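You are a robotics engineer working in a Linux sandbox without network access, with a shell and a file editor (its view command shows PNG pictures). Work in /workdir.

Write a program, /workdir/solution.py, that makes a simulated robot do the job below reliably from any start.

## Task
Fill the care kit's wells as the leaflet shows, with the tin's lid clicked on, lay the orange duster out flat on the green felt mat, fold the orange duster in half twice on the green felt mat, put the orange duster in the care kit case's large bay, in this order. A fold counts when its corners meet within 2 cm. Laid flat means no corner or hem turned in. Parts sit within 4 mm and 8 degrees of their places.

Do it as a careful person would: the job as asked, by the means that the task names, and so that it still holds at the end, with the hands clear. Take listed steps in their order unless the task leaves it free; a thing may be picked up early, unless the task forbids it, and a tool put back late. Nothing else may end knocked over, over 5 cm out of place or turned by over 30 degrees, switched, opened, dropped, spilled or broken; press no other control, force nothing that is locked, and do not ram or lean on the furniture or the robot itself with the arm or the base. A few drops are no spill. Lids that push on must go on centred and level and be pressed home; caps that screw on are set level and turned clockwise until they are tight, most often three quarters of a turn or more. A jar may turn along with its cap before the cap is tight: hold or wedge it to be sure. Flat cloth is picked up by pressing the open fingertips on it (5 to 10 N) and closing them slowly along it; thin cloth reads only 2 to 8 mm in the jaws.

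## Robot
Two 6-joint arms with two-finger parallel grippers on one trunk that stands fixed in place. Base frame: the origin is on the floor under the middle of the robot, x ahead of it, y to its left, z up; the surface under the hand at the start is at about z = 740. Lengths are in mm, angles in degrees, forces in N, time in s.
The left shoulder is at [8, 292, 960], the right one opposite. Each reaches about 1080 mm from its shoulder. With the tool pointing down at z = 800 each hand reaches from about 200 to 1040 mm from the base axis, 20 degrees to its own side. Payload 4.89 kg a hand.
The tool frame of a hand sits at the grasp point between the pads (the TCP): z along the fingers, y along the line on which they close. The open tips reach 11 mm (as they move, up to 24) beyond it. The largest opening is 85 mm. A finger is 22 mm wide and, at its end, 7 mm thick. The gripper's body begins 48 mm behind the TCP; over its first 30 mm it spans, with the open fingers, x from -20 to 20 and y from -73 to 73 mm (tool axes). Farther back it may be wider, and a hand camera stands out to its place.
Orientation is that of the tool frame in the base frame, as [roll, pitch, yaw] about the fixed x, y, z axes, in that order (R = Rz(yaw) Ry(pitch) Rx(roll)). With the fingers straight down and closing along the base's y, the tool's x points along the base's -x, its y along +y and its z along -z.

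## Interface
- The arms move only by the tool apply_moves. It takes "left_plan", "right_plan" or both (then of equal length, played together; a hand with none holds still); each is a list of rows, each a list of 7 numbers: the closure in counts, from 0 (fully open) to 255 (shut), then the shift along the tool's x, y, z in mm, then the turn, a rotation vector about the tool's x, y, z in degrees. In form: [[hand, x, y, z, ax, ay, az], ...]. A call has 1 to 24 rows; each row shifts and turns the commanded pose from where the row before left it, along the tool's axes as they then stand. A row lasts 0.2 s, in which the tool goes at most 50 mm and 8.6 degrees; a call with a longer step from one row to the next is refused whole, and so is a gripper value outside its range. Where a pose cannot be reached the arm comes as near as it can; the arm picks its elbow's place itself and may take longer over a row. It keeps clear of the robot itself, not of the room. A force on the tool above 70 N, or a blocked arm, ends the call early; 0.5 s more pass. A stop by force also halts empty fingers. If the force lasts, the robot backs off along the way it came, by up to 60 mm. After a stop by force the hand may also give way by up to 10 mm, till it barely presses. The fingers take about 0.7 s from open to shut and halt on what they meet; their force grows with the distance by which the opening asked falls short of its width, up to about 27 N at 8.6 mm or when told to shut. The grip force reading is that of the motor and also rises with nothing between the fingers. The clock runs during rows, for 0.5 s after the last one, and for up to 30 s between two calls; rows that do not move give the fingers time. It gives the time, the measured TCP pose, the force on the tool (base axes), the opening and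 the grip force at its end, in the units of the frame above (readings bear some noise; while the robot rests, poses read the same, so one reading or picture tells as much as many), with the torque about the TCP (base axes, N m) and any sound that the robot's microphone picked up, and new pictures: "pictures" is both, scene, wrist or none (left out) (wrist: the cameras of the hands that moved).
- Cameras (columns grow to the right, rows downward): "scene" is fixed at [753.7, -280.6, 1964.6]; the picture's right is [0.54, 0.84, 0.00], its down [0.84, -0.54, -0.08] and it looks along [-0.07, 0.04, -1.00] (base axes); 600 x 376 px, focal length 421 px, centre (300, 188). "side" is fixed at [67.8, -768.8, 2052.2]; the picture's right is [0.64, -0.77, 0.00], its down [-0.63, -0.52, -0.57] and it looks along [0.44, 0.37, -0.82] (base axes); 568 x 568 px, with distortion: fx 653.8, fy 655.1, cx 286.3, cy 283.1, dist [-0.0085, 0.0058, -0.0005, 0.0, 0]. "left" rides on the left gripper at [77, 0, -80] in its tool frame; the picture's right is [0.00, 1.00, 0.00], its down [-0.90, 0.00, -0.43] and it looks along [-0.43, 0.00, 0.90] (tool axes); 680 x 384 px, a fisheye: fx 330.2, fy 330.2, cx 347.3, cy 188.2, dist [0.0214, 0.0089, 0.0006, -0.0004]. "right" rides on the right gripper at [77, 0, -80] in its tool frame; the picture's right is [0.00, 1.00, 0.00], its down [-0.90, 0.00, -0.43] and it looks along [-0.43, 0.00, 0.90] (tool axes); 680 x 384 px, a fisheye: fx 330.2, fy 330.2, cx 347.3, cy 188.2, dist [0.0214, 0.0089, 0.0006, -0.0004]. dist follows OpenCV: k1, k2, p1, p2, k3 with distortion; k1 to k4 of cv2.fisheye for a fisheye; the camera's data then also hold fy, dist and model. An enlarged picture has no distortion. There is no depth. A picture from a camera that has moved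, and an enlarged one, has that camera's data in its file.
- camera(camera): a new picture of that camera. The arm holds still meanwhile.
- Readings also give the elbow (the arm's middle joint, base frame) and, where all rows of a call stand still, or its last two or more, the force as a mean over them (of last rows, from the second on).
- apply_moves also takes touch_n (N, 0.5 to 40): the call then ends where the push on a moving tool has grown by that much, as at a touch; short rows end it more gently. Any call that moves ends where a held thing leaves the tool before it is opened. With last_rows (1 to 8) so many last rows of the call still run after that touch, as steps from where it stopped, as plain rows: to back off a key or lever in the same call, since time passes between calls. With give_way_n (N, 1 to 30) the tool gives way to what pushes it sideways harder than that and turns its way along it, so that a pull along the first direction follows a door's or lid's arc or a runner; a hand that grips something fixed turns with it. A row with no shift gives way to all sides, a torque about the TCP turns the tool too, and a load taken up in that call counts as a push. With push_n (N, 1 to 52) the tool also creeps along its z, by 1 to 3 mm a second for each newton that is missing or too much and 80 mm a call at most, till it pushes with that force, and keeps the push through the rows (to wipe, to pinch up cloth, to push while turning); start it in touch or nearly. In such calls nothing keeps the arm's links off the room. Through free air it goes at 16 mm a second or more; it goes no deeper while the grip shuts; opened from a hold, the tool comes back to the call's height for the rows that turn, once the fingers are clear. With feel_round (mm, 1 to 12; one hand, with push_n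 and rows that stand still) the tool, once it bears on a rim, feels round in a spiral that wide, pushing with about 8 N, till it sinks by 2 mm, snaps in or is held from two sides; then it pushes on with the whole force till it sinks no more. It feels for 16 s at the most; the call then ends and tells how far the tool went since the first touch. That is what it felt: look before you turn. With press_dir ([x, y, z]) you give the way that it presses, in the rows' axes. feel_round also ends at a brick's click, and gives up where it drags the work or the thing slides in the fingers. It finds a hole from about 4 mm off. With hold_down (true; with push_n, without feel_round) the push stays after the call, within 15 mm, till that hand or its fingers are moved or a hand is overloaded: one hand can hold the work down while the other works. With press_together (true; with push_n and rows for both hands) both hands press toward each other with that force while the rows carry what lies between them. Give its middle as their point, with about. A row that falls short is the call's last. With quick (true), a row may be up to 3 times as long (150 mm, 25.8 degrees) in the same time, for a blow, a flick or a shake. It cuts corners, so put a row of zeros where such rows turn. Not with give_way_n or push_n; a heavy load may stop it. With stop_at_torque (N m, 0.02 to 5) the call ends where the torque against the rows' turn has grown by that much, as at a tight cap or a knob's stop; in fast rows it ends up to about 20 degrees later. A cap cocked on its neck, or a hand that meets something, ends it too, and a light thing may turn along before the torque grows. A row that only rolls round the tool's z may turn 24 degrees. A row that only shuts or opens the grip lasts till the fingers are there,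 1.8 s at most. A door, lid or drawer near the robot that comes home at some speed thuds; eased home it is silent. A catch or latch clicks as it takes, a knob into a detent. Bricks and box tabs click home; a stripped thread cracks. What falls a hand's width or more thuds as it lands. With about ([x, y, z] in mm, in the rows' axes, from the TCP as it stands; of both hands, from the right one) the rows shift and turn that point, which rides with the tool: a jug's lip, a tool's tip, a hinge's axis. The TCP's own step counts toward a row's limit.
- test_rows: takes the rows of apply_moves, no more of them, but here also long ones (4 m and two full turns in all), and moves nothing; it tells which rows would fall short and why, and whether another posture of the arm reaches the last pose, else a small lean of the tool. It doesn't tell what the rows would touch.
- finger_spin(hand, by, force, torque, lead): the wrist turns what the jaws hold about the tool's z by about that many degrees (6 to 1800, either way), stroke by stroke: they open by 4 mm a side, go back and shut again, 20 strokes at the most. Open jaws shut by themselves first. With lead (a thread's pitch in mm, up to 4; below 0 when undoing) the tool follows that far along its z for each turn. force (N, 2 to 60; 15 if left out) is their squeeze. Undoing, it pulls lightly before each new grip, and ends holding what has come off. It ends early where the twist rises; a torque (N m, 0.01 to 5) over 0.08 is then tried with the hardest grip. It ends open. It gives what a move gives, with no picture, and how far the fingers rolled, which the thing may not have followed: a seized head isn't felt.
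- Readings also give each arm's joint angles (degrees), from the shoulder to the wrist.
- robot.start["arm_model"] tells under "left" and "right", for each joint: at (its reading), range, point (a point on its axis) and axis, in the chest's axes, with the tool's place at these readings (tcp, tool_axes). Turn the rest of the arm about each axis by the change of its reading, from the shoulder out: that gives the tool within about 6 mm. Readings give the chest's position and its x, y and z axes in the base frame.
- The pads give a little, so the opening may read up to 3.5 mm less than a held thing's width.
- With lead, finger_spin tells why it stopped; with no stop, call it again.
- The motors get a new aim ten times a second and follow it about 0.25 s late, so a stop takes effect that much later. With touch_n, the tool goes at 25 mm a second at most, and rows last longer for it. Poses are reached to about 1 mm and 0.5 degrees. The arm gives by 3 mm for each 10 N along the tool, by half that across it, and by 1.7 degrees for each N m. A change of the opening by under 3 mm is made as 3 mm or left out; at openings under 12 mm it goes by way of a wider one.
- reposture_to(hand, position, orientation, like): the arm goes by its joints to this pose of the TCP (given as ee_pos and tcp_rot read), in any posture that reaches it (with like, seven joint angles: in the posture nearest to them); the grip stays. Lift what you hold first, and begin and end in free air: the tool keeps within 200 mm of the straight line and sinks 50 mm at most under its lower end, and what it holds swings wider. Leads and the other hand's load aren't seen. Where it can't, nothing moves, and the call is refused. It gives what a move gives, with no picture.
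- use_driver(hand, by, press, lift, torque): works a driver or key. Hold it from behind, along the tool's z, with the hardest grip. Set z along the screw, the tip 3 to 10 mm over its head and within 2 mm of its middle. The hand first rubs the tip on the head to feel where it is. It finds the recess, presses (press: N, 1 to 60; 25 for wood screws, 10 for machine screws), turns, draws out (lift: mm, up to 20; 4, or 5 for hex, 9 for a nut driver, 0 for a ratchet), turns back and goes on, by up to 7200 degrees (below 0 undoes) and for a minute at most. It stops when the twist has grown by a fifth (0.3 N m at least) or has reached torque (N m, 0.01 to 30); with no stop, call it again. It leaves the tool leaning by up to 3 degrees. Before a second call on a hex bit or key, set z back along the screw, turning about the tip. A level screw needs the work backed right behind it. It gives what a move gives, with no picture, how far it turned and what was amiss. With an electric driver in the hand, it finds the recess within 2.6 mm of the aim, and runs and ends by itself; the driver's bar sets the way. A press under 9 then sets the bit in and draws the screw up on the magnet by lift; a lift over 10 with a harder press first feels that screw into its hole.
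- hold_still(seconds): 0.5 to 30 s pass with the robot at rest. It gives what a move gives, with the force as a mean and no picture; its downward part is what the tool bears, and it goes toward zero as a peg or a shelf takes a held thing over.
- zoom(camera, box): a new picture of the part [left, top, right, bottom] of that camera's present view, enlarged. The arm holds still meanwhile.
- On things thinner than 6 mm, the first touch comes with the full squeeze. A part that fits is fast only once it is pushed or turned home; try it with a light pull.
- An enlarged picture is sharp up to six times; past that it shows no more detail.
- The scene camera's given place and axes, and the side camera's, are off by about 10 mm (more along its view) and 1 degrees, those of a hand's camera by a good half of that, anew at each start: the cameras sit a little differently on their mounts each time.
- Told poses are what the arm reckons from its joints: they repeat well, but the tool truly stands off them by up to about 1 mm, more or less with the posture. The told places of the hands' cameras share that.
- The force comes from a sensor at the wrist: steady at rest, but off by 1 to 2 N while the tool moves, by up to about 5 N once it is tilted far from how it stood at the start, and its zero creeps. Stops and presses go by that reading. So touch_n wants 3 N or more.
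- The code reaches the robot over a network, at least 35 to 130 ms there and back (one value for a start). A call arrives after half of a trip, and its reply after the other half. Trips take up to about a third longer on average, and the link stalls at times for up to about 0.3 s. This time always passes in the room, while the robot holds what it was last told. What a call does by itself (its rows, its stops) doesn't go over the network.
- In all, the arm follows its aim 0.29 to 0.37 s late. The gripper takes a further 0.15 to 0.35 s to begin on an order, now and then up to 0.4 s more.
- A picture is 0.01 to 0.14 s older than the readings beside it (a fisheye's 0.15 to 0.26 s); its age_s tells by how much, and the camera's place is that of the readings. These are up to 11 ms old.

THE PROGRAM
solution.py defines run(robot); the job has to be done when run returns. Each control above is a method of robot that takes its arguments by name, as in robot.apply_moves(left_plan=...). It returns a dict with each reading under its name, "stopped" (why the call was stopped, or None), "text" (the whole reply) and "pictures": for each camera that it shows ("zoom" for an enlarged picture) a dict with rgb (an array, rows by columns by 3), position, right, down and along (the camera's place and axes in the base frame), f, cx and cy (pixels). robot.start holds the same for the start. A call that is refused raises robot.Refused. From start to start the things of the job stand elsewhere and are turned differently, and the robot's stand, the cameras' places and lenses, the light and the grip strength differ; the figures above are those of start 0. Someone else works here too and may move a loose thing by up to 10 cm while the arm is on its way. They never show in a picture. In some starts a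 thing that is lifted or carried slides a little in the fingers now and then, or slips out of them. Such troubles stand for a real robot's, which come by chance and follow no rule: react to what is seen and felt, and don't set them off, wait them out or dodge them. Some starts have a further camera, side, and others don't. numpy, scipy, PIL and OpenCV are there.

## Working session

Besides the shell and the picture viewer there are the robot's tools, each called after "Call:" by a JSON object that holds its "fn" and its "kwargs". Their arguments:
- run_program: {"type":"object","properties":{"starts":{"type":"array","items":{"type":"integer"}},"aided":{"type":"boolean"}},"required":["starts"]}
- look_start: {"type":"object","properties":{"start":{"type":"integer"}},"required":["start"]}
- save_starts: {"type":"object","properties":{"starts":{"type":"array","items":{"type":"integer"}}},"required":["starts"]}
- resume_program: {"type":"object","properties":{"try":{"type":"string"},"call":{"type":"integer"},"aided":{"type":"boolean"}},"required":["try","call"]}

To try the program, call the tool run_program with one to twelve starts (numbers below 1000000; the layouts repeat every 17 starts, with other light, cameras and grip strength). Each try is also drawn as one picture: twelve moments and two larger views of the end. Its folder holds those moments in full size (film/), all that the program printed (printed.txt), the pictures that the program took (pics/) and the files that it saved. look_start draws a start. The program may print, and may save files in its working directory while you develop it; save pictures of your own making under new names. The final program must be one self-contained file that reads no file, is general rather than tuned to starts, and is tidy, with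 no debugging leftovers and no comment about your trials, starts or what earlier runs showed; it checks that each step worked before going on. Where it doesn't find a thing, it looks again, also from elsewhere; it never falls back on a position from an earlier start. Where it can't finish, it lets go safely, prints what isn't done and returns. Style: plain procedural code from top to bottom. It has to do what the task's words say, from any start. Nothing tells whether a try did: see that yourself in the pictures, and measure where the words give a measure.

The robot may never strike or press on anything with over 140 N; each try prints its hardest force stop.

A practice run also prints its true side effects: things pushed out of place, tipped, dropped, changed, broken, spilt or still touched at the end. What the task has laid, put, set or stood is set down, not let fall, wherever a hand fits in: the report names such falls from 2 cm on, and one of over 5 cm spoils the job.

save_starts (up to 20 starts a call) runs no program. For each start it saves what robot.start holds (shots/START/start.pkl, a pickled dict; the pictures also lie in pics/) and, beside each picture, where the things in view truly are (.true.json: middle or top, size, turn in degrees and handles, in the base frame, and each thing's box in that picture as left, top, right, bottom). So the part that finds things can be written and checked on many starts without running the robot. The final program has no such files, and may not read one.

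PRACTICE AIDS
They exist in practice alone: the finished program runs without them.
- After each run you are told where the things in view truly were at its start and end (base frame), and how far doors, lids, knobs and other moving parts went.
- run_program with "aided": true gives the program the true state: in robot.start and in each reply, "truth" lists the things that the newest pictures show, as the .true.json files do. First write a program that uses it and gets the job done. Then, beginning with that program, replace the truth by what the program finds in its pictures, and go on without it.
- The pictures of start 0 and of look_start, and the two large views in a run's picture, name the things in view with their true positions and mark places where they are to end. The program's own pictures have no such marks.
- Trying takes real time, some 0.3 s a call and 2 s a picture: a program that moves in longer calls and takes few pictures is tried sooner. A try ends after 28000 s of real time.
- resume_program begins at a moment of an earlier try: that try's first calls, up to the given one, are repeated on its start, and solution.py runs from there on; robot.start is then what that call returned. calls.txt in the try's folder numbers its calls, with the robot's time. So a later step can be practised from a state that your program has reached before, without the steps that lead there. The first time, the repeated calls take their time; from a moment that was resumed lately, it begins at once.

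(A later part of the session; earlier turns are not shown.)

```bash
cd /workdir; ls; ls dev runs; wc -l dev/*.py; cat dev/p1_motion.py
```

```text
__pycache__
dev
pics
runs
shots
solution.py
start0
dev:
__pycache__
basic.py
build.sh
cal11.pkl
cal12.pkl
cal13.pkl
cal14.pkl
cal17.pkl
cal2.pkl
cal24.pkl
cal3.pkl
cal4.pkl
cal5.pkl
cal8.pkl
cal9.pkl
dbg.py
lg
mont.py
off.py
p1_motion.py
p2_camera.py
p3_mat.py
p4_parts.py
p5_kit.py
p6_cloth.py
rows.py
x1.py
x10.py
x11.py
x2.py
x3.py
x4.py
x5.py
x6.py
x7.py
x8.py
x9.py
xc.py

runs:
002_start0
003_start0
004_start0
005_start0
005_start1
005_start6
006_start0
007_start0
007_start1
007_start10
007_start15
007_start16
007_start6
008_start6
009_start11
009_start12
009_start13
009_start14
009_start17
009_start2
009_start24
009_start3
009_start4
009_start5
009_start8
009_start9
010_start17
011_start17
012_start24
013_start17
013_start24
013_start4
013_start9
014_start12
014_start14
014_start19
014_start22
014_start3
014_start4
014_start8
014_start9
015_start14
015_start19
015_start21
015_start22
015_start27
015_start28
015_start29
015_start3
016_start1
016_start13
016_start15
016_start6
   27 dev/basic.py
   61 dev/dbg.py
   13 dev/mont.py
   28 dev/off.py
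  206 dev/p1_motion.py
  119 dev/p2_camera.py
  155 dev/p3_mat.py
  215 dev/p4_parts.py
  499 dev/p5_kit.py
   37 dev/p6_cloth.py
   19 dev/rows.py
   30 dev/x1.py
   10 dev/x10.py
   28 dev/x11.py
   25 dev/x2.py
   22 dev/x3.py
   31 dev/x4.py
   14 dev/x5.py
   29 dev/x6.py
   13 dev/x7.py
   11 dev/x8.py
   11 dev/x9.py
   78 dev/xc.py
 1681 total
import itertools

import cv2
import numpy as np
from scipy import ndimage
from scipy.optimize import least_squares
from scipy.spatial import cKDTree
from scipy.spatial.transform import Rotation

HANDS = ("left", "right")
UP = np.array([0.0, 0.0, 1.0])
ARM_LENGTH, WRIST_ASIDE, WRIST_AHEAD, TOOL_LENGTH = 817.0, 134.0, 100.0, 242.0
W = {}  # what the program knows: the robot, its last reply, the commanded poses, the things found


class Unfinished(Exception):
    """A step that can't be done."""


# ---------------------------------------------------------------- geometry

def vec(*values):
    return np.array(values, float)


def at_height(point, z):
    return vec(point[0], point[1], z)


def unit(v):
    return v / max(np.linalg.norm(v), 1e-9)


def heading(angle):
    return vec(np.cos(np.radians(angle)), np.sin(np.radians(angle)), 0)


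def bearing(v):
    return float(np.degrees(np.arctan2(v[1], v[0])))


def wrap(angle, period=360.0):
    return (angle + period / 2) % period - period / 2


def spin(axis, angle):
    return Rotation.from_rotvec(np.radians(angle) * np.asarray(axis, float)).as_matrix()


def down(yaw, pitch=0.0):
    """Tool axes: fingers down, closing across the heading yaw, tips swung toward it by pitch."""
    return spin(UP, yaw) @ np.diag([-1.0, 1.0, -1.0]) @ spin((0, 1, 0), -pitch)


def angle_between(a, b):
    return float(np.degrees(Rotation.from_matrix(a.T @ b).magnitude()))


# ---------------------------------------------------------------- arms

def other(hand):
    return HANDS[hand == "left"]


def pose(hand):
    reply = W["reply"]
    rot = Rotation.from_euler("xyz", reply[hand + "_tcp_rot"], degrees=True)
    return np.array(reply[hand + "_ee_pos"], float), rot.as_matrix()


def gap(hand):
    return W["reply"][hand + "_finger_gap"]


def force(hand):
    return np.array(W["reply"][hand + "_ft_force"], float)


def joints(hand):
    return np.array(W["reply"][hand + "_joint angles"], float)


def counts(opening):
    return float(np.interp(opening, [0, 4, 18.5, 32.4, 45.2, 58.4, 72.4, 85], [255, 241, 200, 160, 120, 80, 40, 0]))


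def tip_length(opening):
    """How far the fingertips reach beyond the TCP at this opening."""
    return float(np.interp(opening, [18, 32, 45, 58, 72, 85], [24, 23.1, 21.5, 19, 15.2, 10.6]))


def azimuth(hand, wrist):
    """Heading of the arm's plane when its wrist is at this place."""
    out = wrist - W["base"][hand]
    aside = np.degrees(np.arcsin(min(1.0, WRIST_ASIDE / np.hypot(out[0], out[1]))))
    return bearing(out) + (aside if hand == "left" else -aside)


def slack(hand, point, axes):
    """By how many mm the arm could stretch farther than this pose needs."""
    wrist = point - TOOL_LENGTH * axes[:, 2]
    ahead = heading(azimuth(hand, wrist))
    out = wrist - WRIST_AHEAD * unit(np.cross(axes[:, 2], np.cross(UP, ahead))) - W["base"][hand]
    return ARM_LENGTH - np.hypot(out @ ahead, out[2])


def reaching(hand, point, yaw, pitch=0.0):
    """Tool axes for this yaw and pitch, leant outward as far as the arm needs to get there."""
    across = np.cross(heading(azimuth(hand, point)), UP)
    for lean in np.arange(0, 61, 1.0):
        axes = spin(across, lean) @ down(yaw, pitch)
        if slack(hand, point, axes) > 14:
            break
    return axes


def lean_of(axes):
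    return float(np.degrees(np.arccos(np.clip(-axes[2, 2], -1, 1))))


def yaw_and_lean(hand, point, axes):
    """Splits tool axes into a yaw within the wrist's range and a lean (rotation vector)."""
    lean = unit(np.cross(-UP, axes[:, 2])) * lean_of(axes)
    level = Rotation.from_rotvec(-lean, degrees=True).as_matrix() @ axes
    middle = azimuth(hand, point - TOOL_LENGTH * axes[:, 2])
    return middle + wrap(bearing(-level[:, 0]) - middle), lean


def yaw_of(hand):
    return yaw_and_lean(hand, *W["aim"][hand])[0]


def begin(robot):
    W.update(robot=robot, reply=robot.start, mount={}, gain={}, case=np.zeros(4), filled=[], parts={}, clicks=0, tin=0.0, duster=np.zeros((0, 3)))
    chest = np.array(robot.start["chest position"], float)
    W["base"] = {hand: chest + robot.start["arm_model"][hand]["point"][0] for hand in HANDS}
    W["aim"] = {hand: pose(hand) for hand in HANDS}
    W["grip"] = {hand: 0.0 if gap(hand) > 30 else 255.0 for hand in HANDS}


def play(paths, **options):
    """Sends each hand through its list of poses, one row apiece. Returns why it stopped, or None."""
    length = len(next(iter(paths.values())))
    for first in range(0, length, 24):
        plans = {}
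        for hand, path in paths.items():
            rows = []
            for point, axes in path[first:first + 24]:
                was_point, was_axes = W["aim"][hand]
                turn = Rotation.from_matrix(was_axes.T @ axes).as_rotvec(degrees=True)
                rows.append([W["grip"][hand], *(was_axes.T @ (point - was_point)).tolist(), *turn.tolist()])
                W["aim"][hand] = (point, axes)
            plans[hand + "_plan"] = rows
        W["reply"] = W["robot"].apply_moves(**plans, **options)
        stopped = W["reply"]["stopped"]
        W["clicks"] += any("heard" in line and ("snap" in line or "click" in line) for line in W["reply"]["text"].splitlines())
        for hand in paths:
            (point, axes), (aim_point, aim_axes) = pose(hand), W["aim"][hand]
            if stopped or "push_n" in options or "give_way_n" in options:
                W["aim"][hand] = (point, axes)
            elif np.linalg.norm(point - aim_point) > 6 or angle_between(axes, aim_axes) > 3:
                W["aim"][hand] = (point, axes)
                stopped = "fell short"
        if stopped:
            return stopped
    return None


def glide(ways, step=48.0, turn=8.3, rest=0, **options):
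    """Moves the hands together through their waypoints, in rows of at most step mm and turn degrees."""
    paths = {hand: [] for hand in ways}
    last = {hand: W["aim"][hand] for hand in ways}
    for leg in range(len(next(iter(ways.values())))):
        legs, rows = {}, 1
        for hand in ways:
            (p0, r0), (p1, r1) = last[hand], ways[hand][leg]
            (yaw0, lean0), (yaw1, lean1) = yaw_and_lean(hand, p0, r0), yaw_and_lean(hand, p1, r1)
            legs[hand] = (p0, p1 - p0, yaw0, yaw1 - yaw0, lean0, lean1 - lean0)
            swing = np.linalg.norm(lean1 - lean0)
            tilted = np.sin(np.radians(max(np.linalg.norm(lean0), np.linalg.norm(lean1))))
            swing = np.hypot(swing, abs(yaw1 - yaw0) + swing * tilted)
            rows = max(rows, int(np.ceil(max(np.linalg.norm(p1 - p0) / step, swing / turn))))
            last[hand] = (p1, r1)
        for hand, (point, travel, yaw, roll, lean, swing) in legs.items():
            for share in np.arange(1, rows + 1) / rows:
                leaning = Rotation.from_rotvec(lean + share * swing, degrees=True).as_matrix()
                paths[hand].append((point + share * travel, leaning @ down(yaw + share * roll)))
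    return play({hand: paths[hand] + [last[hand]] * rest for hand in ways}, **options)


def move(hand, point, axes=None, **options):
    return glide({hand: [(np.array(point, float), W["aim"][hand][1] if axes is None else axes)]}, **options)


def shift(hand, by, **options):
    return move(hand, W["aim"][hand][0] + by, **options)


def go(hand, point, yaw=None, pitch=0.0, **options):
    return move(hand, point, reaching(hand, point, yaw_of(hand) if yaw is None else yaw, pitch), **options)


def set_jaws(hand, opening, rows=1):
    W["grip"][hand] = counts(opening)
    play({hand: [W["aim"][hand]] * rows})
    return gap(hand)
```

```bash
cd /workdir; cat dev/p2_camera.py dev/p3_mat.py dev/p6_cloth.py dev/dbg.py dev/build.sh
```

```text
# ---------------------------------------------------------------- cameras

CAMERA_PLACE = vec(77, 0, -80)
CAMERA_AXES = np.array([[0, -0.903, -0.43], [1, 0, 0], [0, -0.43, 0.903]])


def take(camera, box=None):
    """A new picture, or an enlarged part of the camera's view."""
    if box is None:
        picture = W["robot"].camera(camera=camera)["pictures"][camera]
    else:
        picture = W["robot"].zoom(camera=camera, box=[int(round(side)) for side in box])["pictures"]["zoom"]
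    return dict(picture, camera=camera, gap=gap(camera) if camera in HANDS else None)


def frame(picture, mount=None):
    """The camera's place and axes (as columns), corrected by what is known of its mount."""
    if mount is None:
        mount = W["mount"].get(picture["camera"], np.zeros(6))
    axes = np.column_stack([picture["right"], picture["down"], picture["along"]])
    return picture["position"] + axes @ mount[:3], axes @ Rotation.from_rotvec(mount[3:], degrees=True).as_matrix()


def lens(picture, radius):
    """Distorted radius for a ray's angle off the axis (fisheye) or its tangent (other lenses)."""
    k = picture.get("dist")
    if k is None:
        return radius
    r2 = radius * radius
    if picture["model"] == "fisheye":
        return radius * (1 + r2 * (k[0] + r2 * (k[1] + r2 * (k[2] + r2 * k[3]))))
    return radius * (1 + r2 * (k[0] + r2 * (k[1] + r2 * k[4])))


def project(picture, points, mount=None):
    """Pixel positions of points given in the base frame."""
    place, axes = frame(picture, mount)
    local = (np.asarray(points, float) - place) @ axes
    across = np.maximum(np.hypot(local[..., 0], local[..., 1]), 1e-9)
    if picture.get("model") == "fisheye":
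        radius = np.arctan2(across, local[..., 2])
    else:
        radius = np.minimum(across / np.maximum(local[..., 2], 1e-3), 3.0)
    scale = lens(picture, radius) / across
    return np.stack([picture["cx"] + picture["f"] * scale * local[..., 0],
                     picture["cy"] + picture.get("fy", picture["f"]) * scale * local[..., 1]], -1)


def rays(picture, pixels):
    """The camera's place and the unit directions in which it sees these pixels."""
    place, axes = frame(picture)
    pixels = np.asarray(pixels, float)
    x = (pixels[..., 0] - picture["cx"]) / picture["f"]
    y = (pixels[..., 1] - picture["cy"]) / picture.get("fy", picture["f"])
    seen = np.maximum(np.hypot(x, y), 1e-9)
    radius = seen.copy()
    for _ in range(6):
        radius = radius * seen / lens(picture, radius)
    angle = radius if picture.get("model") == "fisheye" else np.arctan(radius)
    local = np.stack([np.sin(angle) * x / seen, np.sin(angle) * y / seen, np.cos(angle)], -1)
    return place, local @ axes.T


def on_level(picture, pixels, z):
    place, directions = rays(picture, pixels)
    return place + directions * ((z - place[2]) / np.minimum(directions[..., 2:], -1e-3))


def grid(centre, half, cell):
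    """Level points around the centre; rows run along x and columns along y."""
    half = np.broadcast_to(half, 2)
    x, y = (np.arange(-h, h + cell / 2, cell) for h in half)
    return np.stack(np.broadcast_arrays(centre[0] + x[:, None], centre[1] + y[None, :], centre[2]), -1)


def sample(image, pixels):
    """The image's values at any array of pixel positions."""
    flat = pixels.reshape(-1, 2).astype(np.float32)
    table = np.vstack([flat, np.zeros((256 - len(flat) % 256, 2), np.float32)]).reshape(-1, 256, 2)
    values = cv2.remap(image, table, None, cv2.INTER_LINEAR, borderMode=cv2.BORDER_REPLICATE)
    return values.reshape(-1, *image.shape[2:])[:len(flat)].reshape(*pixels.shape[:-1], *image.shape[2:])


def in_view(picture, pixels):
    """Which pixels lie in the picture and clear of the hand's own fingers."""
    rows, columns = picture["rgb"].shape[:2]
    u, v = pixels[..., 0], pixels[..., 1]
    inside = (u > 2) & (u < columns - 3) & (v > 2) & (v < rows - 3)
    return inside & (sample(fingers(picture), pixels) == 0)


def fingers(picture):
    if "fingers" not in picture:
        plain = picture.get("model") != "fisheye"
        picture["fingers"] = np.zeros(picture["rgb"].shape[:2], np.uint8) if plain else finger_mask(picture)
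    return picture["fingers"]


def finger_mask(picture):
    """The part of a hand's picture that its fingers and the lens's rim may cover."""
    rows, columns = picture["rgb"].shape[:2]
    mask = np.zeros((rows, columns), np.uint8)
    place, axes = frame(picture, np.zeros(6))
    tool = axes @ CAMERA_AXES.T
    tcp = place - tool @ CAMERA_PLACE
    inner, tip = picture["gap"] / 2, tip_length(picture["gap"])
    for side in (-1, 1):
        for (y0, y1), (z0, z1), x in (((inner, inner + 8), (tip, tip - 40), 11),
                                      ((inner + 6, inner + 14), (tip - 18, tip - 45), 11),
                                      ((inner + 4, max(inner + 32, 55)), (tip - 44, -70), 19)):
            block = [(a, side * b, c) for a in (-x, x) for b in (y0, y1) for c in (z0, z1)]
            outline = cv2.convexHull(project(picture, tcp + np.array(block) @ tool.T).astype(np.int32))
            cv2.fillConvexPoly(mask, outline, 255)
    mask[rows - 8:] = 255
    v, u = np.mgrid[:rows, :columns]
    mask[np.hypot(u - picture["cx"], v - picture["cy"]) > 1.08 * picture["f"]] = 255
    return cv2.dilate(mask, np.ones((7, 7) if picture["camera"] in W["mount"] else (41, 41), np.uint8))


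# ---------------------------------------------------------------- seeing the mat and the case

TABLE, MAT_TOP, MAT_HALF = 740.0, 742.0, 184.8
# The case in its own axes: x across it, y from the wells toward the large bay, z up from its underside.
FLOOR, FOAM, RIM = 6.0, 20.0, 26.0
CASE = (0.0, 0.0, 95.0, 169.0)
INSERT = (0.0, -87.7, 88.0, 74.9)
BAY = (0.0, 78.0, 87.0, 83.0)
WELLS = {"tin": (-52.6, -124.4, 27, 27), "brush": (37.0, -132.8, 41, 16.5), "slicker": (34.3, -86.9, 43, 12),
         "eraser": (22.5, -40.3, 10, 20), "dauber": (65.2, -39.4, 15.4, 15.4), "dye": (-19.3, -40.9, 14.4, 14.4),
         "oil": (-64.3, -54.7, 16.9, 16.9)}


def colours(picture):
    """The picture with its colour cast and exposure evened out, so that the table is mid grey."""
    gain = W["gain"].get(picture["camera"], np.ones(3) / 255)
    return cv2.GaussianBlur(picture["rgb"].astype(np.float32), (3, 3), 0.6) * gain.astype(np.float32)


def greenness(rgb):
    return (rgb[..., 1] - np.maximum(rgb[..., 0], rgb[..., 2])) / (rgb[..., 1] + 0.05)


def placed(place, points):
    """Points of a thing in the base frame; its place is x, y, z and yaw."""
    return place[:3] + np.asarray(points, float) @ spin(UP, place[3]).T


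def rectangle(box, z, spacing):
    """Points along the sides of a level rectangle (middle x, y and half sizes), and the outward direction at each."""
    points, outward = [], []
    for side in range(4):
        out, across = heading(90 * side), heading(90 * side + 90)
        depth, length = box[2 + side % 2], box[3 - side % 2] - 3
        for place in np.linspace(-length, length, int(2 * length / spacing) + 2):
            points.append(vec(box[0], box[1], z) + depth * out + place * across)
            outward.append(out)
    return np.array(points), np.array(outward)


def outlines(thing, picture):
    """A thing's edges in its own axes, their outward directions, and a picture that gets darker across them."""
    rgb = colours(picture)
    if thing == "mat":
        return [(*rectangle((0, 0, MAT_HALF, MAT_HALF), 0, 6), 2 * np.maximum(-0.02, greenness(rgb)) * rgb[..., 1])]
    eye = (picture["position"] - W["case"][:3]) @ spin(UP, W["case"][3])
    wells = [rectangle(box, FOAM, 4) for name, box in WELLS.items() if name not in W["filled"]]
    points, outward = rectangle(INSERT, RIM, 4)
    behind_rim = np.sum((eye - points) * outward, 1) > -10
    inner = [np.vstack(both) for both in zip((points[behind_rim], outward[behind_rim]), *wells)]
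    points, outward = rectangle(CASE, RIM, 6)
    over_rim = np.sum((eye - points) * outward, 1) < 0
    return [(*inner, -np.log(rgb[..., 0] + 0.03)), (points[over_rim], outward[over_rim], 2 * np.minimum(0.2, rgb[..., 0] - rgb[..., 2]))]


def find_edges(picture, feature, points, outward, reach):
    """Where the feature falls most steeply across an outline: which points, their pixels and normals."""
    middle = project(picture, points)
    tangent = project(picture, points + np.cross(UP, outward)) - middle
    normal = tangent[:, ::-1] * (1, -1) / np.maximum(np.linalg.norm(tangent, axis=1, keepdims=True), 1e-9)
    normal *= np.sign(np.sum(normal * (project(picture, points + outward) - middle), 1, keepdims=True))
    steps = np.arange(-reach - 2, reach + 2.1, 0.5)
    pixels = middle[:, None] + steps[:, None] * normal[:, None]
    profile = sample(feature, pixels)
    fall = profile[:, :-6] - profile[:, 6:]
    rows, best = np.arange(len(points)), fall[:, 1:-1].argmax(1) + 1
    before, peak, after = (fall[rows, best + k] for k in (-1, 0, 1))
    place = steps[best + 3] + 0.25 * (after - before) / np.maximum(2 * peak - before - after, 1e-6)
    good = (peak > 0.08) & (peak >= np.maximum(before, after)) & in_view(picture, pixels[rows, best + 3])
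    return good, (middle + place[:, None] * normal)[good], normal[good]


def fit_outlines(sights, reaches, remount=False):
    """Fits the places of the mat and the case, and on request the camera's mount, to their edges.

    A sight is a thing's name and a picture. Returns the share of the edges in view that fit."""
    hand = sights[0][1]["camera"]
    start = np.concatenate([W["mount"].get(hand, np.zeros(6)), W["mat place"], W["case"]])
    spread = np.concatenate([vec(8, 8, 8, 1, 1, 1) * remount, (30, 30, 0, 2), (4, 4, 0.5 * remount, 2)])
    slots = {"mat": slice(6, 10), "case": slice(10, 14)}
    models = [(slots[thing], picture, *outline) for thing, picture in sights for outline in outlines(thing, picture)]

    def misses(change):
        values = start + change * spread
        return np.concatenate([change] + [
            np.sum((project(picture, placed(values[slot], points[good]), values[:6]) - pixels) * normal, 1)
            for (slot, picture, points, _, _), (good, pixels, normal) in zip(models, edges)])

    change, values = np.zeros(14), start
    for reach in reaches:
        edges, in_sight = [], 0
        for slot, picture, points, outward, feature in models:
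            points, outward = placed(values[slot], points), outward @ spin(UP, values[slot][3]).T
            edges.append(find_edges(picture, feature, points, outward, reach))
            in_sight += in_view(picture, project(picture, points)).sum()
        change = least_squares(misses, change, loss="cauchy", f_scale=max(0.4, reach / 8), max_nfev=20).x
        values = start + change * spread
        W["mount"][hand] = values[:6]
    W["mat place"], W["case"] = values[slots["mat"]], values[slots["case"]]
    W["mat"] = W["mat place"][:3]
    return np.sum(np.abs(misses(change)[14:]) < 1.2) / max(in_sight, 60)


def top_view(pictures, cells, feature):
    """The mean over the pictures of a feature at these points, and whether any of them shows the point."""
    total, views = 0.0, 0
    for picture in pictures:
        pixels = project(picture, cells)
        seen = in_view(picture, pixels)
        total, views = total + seen * sample(feature(picture).astype(np.float32), pixels), views + seen
    return total / np.maximum(views, 1), views > 0


def search_mat(pictures):
    """The middle of the green square that these pictures show, or None."""
    cells = grid(vec(700, 0, MAT_TOP), (600, 800), 8.0)
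    green = np.minimum(1.0, 1.5 * top_view(pictures, cells, lambda picture: greenness(colours(picture)) > 0.14)[0])
    side = int(2 * MAT_HALF / 8)
    inside = cv2.blur(green, (side, side))
    score = 2 * inside * side ** 2 - cv2.blur(green, (side + 8, side + 8)) * (side + 8) ** 2
    best = np.unravel_index(score.argmax(), score.shape)
    return cells[best] if inside[best] > 0.45 else None


def balance(camera, pictures):
    """Takes a camera's colour cast and exposure from the table round the mat."""
    points = W["mat"] + rectangle((0, 0, MAT_HALF + 20, MAT_HALF + 20), 0, 8)[0]
    table = np.vstack([sample(p["rgb"], project(p, points))[in_view(p, project(p, points))] for p in pictures])
    grey = table[np.ptp(table, axis=1) < 0.3 * table.max(1)]
    if len(grey) > 20:
        W["gain"][camera] = 0.5 / np.median(grey, 0)


def search_case(pictures):
    """The place of the dark insert with the light bay beside it, or None."""
    def contrast(picture):
        rgb = colours(picture)
        dark = (rgb.max(-1) < 0.4) & (rgb[..., 0] > rgb[..., 1]) & (rgb[..., 1] - rgb[..., 2] < 0.045)
        return 1.0 * dark - ((rgb[..., 1] > 0.4) & (rgb[..., 1] > 1.15 * rgb[..., 2]) & (rgb[..., 0] > rgb[..., 1]))

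    cells = grid(at_height(W["mat"] - (0, 330, 0), TABLE + FOAM), (360, 420), 4.0)
    view = top_view(pictures, cells, contrast)[0].astype(np.float32)
    best = (0.0, None)
    for yaw in range(0, 360, 4):
        x, y, _ = np.moveaxis(grid(np.zeros(3), 196, 4.0) @ spin(UP, yaw), -1, 0)
        insert = (np.abs(x) < INSERT[2]) & (np.abs(y - INSERT[1]) < INSERT[3])
        pattern = np.float32(2.0 * insert - ((np.abs(x) < 95) & (np.abs(y) < 169)))
        score = cv2.filter2D(view, -1, pattern, borderType=cv2.BORDER_CONSTANT) / np.abs(pattern).sum()
        peak = np.unravel_index(score.argmax(), score.shape)
        if score[peak] > best[0]:
            best = (score[peak], vec(*cells[peak][:2], TABLE, yaw))
    W['dbg']=best[0]
    return best[1] if best[0] > 0.4 else None


# ---------------------------------------------------------------- handling the duster

def pinch(hand, spot, yaw, opening=45):
    """Presses the open fingertips on the cloth and closes them along it. Returns the opening."""
    W["grip"][hand] = counts(opening)
    high, low = at_height(spot, 850), at_height(spot, MAT_TOP + tip_length(opening) + 14)
    glide({hand: [(high, reaching(hand, high, yaw)), (low, reaching(hand, low, yaw))]}, step=35)
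    shift(hand, -22 * UP, step=4, touch_n=4)
    rows = [[counts(step), 0, 0, 0, 0, 0, 0] for step in (*np.linspace(opening, 14, 5), 0)]
    W["reply"] = W["robot"].apply_moves(**{hand + "_plan": rows}, push_n=7)
    W["grip"][hand], W["aim"][hand] = 255.0, pose(hand)
    return gap(hand)


def move_duster_aside():
    """Peels the heap off the parts that it may cover, and lays it on the mat's far right quarter."""
    heap, points = W["duster"], obstacles()
    outside = heap[~on_mat(heap, -10)]
    covered = (outside if len(outside) > 30 else heap).mean(0)
    inset = MAT_HALF - np.abs(heap - W["mat"])[:, :2].max(1)
    depth = np.array([np.sum(np.linalg.norm(heap - cell, axis=1) < 22) for cell in heap]) / 95
    merit = np.minimum(inset, 75) + 150 * np.minimum(depth, 0.95) - 0.3 * np.linalg.norm(heap - covered, axis=1)
    for spot in heap[np.argsort(-merit)]:
        yaws = azimuth("right", spot) + vec(0, 30, -30, 60, -60, 90)
        yaws = [yaw for yaw in yaws if clearance(at_height(spot, MAT_TOP), yaw, 50, points) > 12]
        if yaws:
            break
    park("left", spot)
    note("heap pinch", spot - W["mat"], covered - W["mat"], pinch("right", spot, yaws[0], 50))
    ways = [at_height(spot, 800), at_height(covered, 880), at_height(covered, 1090)]
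    glide({"right": [(point, reaching("right", point, yaws[0])) for point in ways]}, step=20)
    ways = [beside_mat(-110, -40, 1090), beside_mat(-60, -40, 930), beside_mat(110, -40, 790)]
    glide({"right": [(point, reaching("right", point, yaws[0])) for point in ways]}, step=35)
    set_jaws("right", 50)
    rise("right")


# ---- debug helpers
import time, pickle, json
from PIL import Image
T0=time.time()
LOG=open('log.txt','w')
def log(*a): print(*a,file=LOG,flush=True)
class Spy:
    def __init__(s,robot): s.r=robot; s.start=robot.start; s.Refused=robot.Refused; s.n=0; keep(robot.start)
    def __getattr__(s,name):
        f=getattr(s.r,name)
        def g(**k):
            r=f(**k); s.n+=1; keep(r); return r
        return g
def truth(name): return W['truth'][name]
def keep(r):
    for t in r.get('truth') or []: W.setdefault('truth',{})[t['name']]=t
def dbegin(robot):
    if 'arm_model' not in robot.start: robot.start['arm_model']=pickle.load(open('/workdir/shots/0/start.pkl','rb'))['arm_model']
    begin(Spy(robot))
    W['wide']={c:dict(p,camera=c) for c,p in robot.start['pictures'].items() if c not in HANDS and c!='zoom'}
def save(tag,im):
    W['nsave']=W.get('nsave',0)+1
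    Image.fromarray(im).save(f"d{W['nsave']:02d}_{tag}.png")
def enlarge(camera, centre, half):
    whole = W["wide"][camera]
    pixels = project(whole, grid(centre, half, 2 * half).reshape(-1, 3))
    rows, columns = whole["rgb"].shape[:2]
    low, high = np.maximum(pixels.min(0), 0), np.minimum(pixels.max(0), (columns, rows))
    return take(camera, [*low, *high])
def snap(cam,tag,box=None):
    p=take(cam,box); save(tag,p['rgb']); return p
def topview(tag,cam='scene',half=260):
    c=np.array(truth('green felt mat')['top'])
    p=enlarge(cam,c,half)
    if cam!='scene': save(tag,p['rgb']); return p
    im=sample(p['rgb'],project(p,grid(c,half,1.25)))[::-1,::-1].copy()
    t=truth('orange duster')
    for i,k in enumerate(t['own_corners']):
        q=on_level(p,project(p,k),c[2])
        u,v=(half-(q[1]-c[1]))/1.25,(half-(q[0]-c[0]))/1.25
        cv2.putText(im,str(i),(int(u)-4,int(v)+4),0,0.4,(0,0,255),1)
    save(tag,im); return p
def st(tag=''):
    r=W['reply']
    log(f"[{time.time()-T0:.0f}s/{r['clock']} #{W['robot'].n}] {tag}", (r['stopped'] or '')[:60], *[f"{h[0]}: {np.round(pose(h)[0],1)} gap {gap(h)} F {force(h)}" for h in HANDS])
def cl(tag=''):
    t=truth('orange duster'); c=np.array(t['own_corners'])
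    log('   cloth',tag,c.astype(int).tolist(),'open',t['lies_open'],'top',t['top_z'],'sides',np.round(np.linalg.norm(c-np.roll(c,-1,0),axis=1)))
    return c
FULL=dict(tin='beeswax tin',lid='beeswax tin lid',brush='buffing brush',slicker='edge slicker',eraser='suede eraser',dauber='wool dauber',dye='leather dye bottle',oil='leather oil bottle')
np.set_printoptions(suppress=True,linewidth=200,precision=1)
def note(tag,*a):
    o=[]
    for x in a:
        if isinstance(x,dict): save(tag.replace(' ','')+'_'+str(a[0])[:8],x['rgb']); W.setdefault('keep',[]).append((tag,a[0],{k:v for k,v in x.items() if k not in('likeness','evidence','fingers')},{k:W.get(k) for k in('case','hold','mount','gain','mat')},list(W['filled']),pose(x['camera']) if x['camera'] in HANDS else None))
        elif isinstance(x,np.ndarray) and x.ndim==3 and x.dtype==np.uint8: save(tag.replace(' ',''),x)
        else: o.append(round(float(x),2) if isinstance(x,(float,np.floating)) else x)
    r=W['reply']; t=W.get('truth',{}).get(FULL.get(a[0]) if a and isinstance(a[0],str) else None)
    log(f"[{time.time()-T0:.0f}/{r['clock']:.0f} #{W['robot'].n}]",tag,*o,'|',(r['stopped'] or '')[:50],'| gap',gap('left'),gap('right'),*(['| true',t['centre'],t['yaw'],t['tilt']] if t and tag in('survey','inspect','hover','filled','hold','close','LOST','fallen','picked fallen') else []))
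#!/bin/bash
# usage: build.sh main.py [more]  -> solution.py with debug helpers
cd /workdir/dev
cat p[0-9]*.py dbg.py "$@" > ../solution.py
python3 -m py_compile ../solution.py
```

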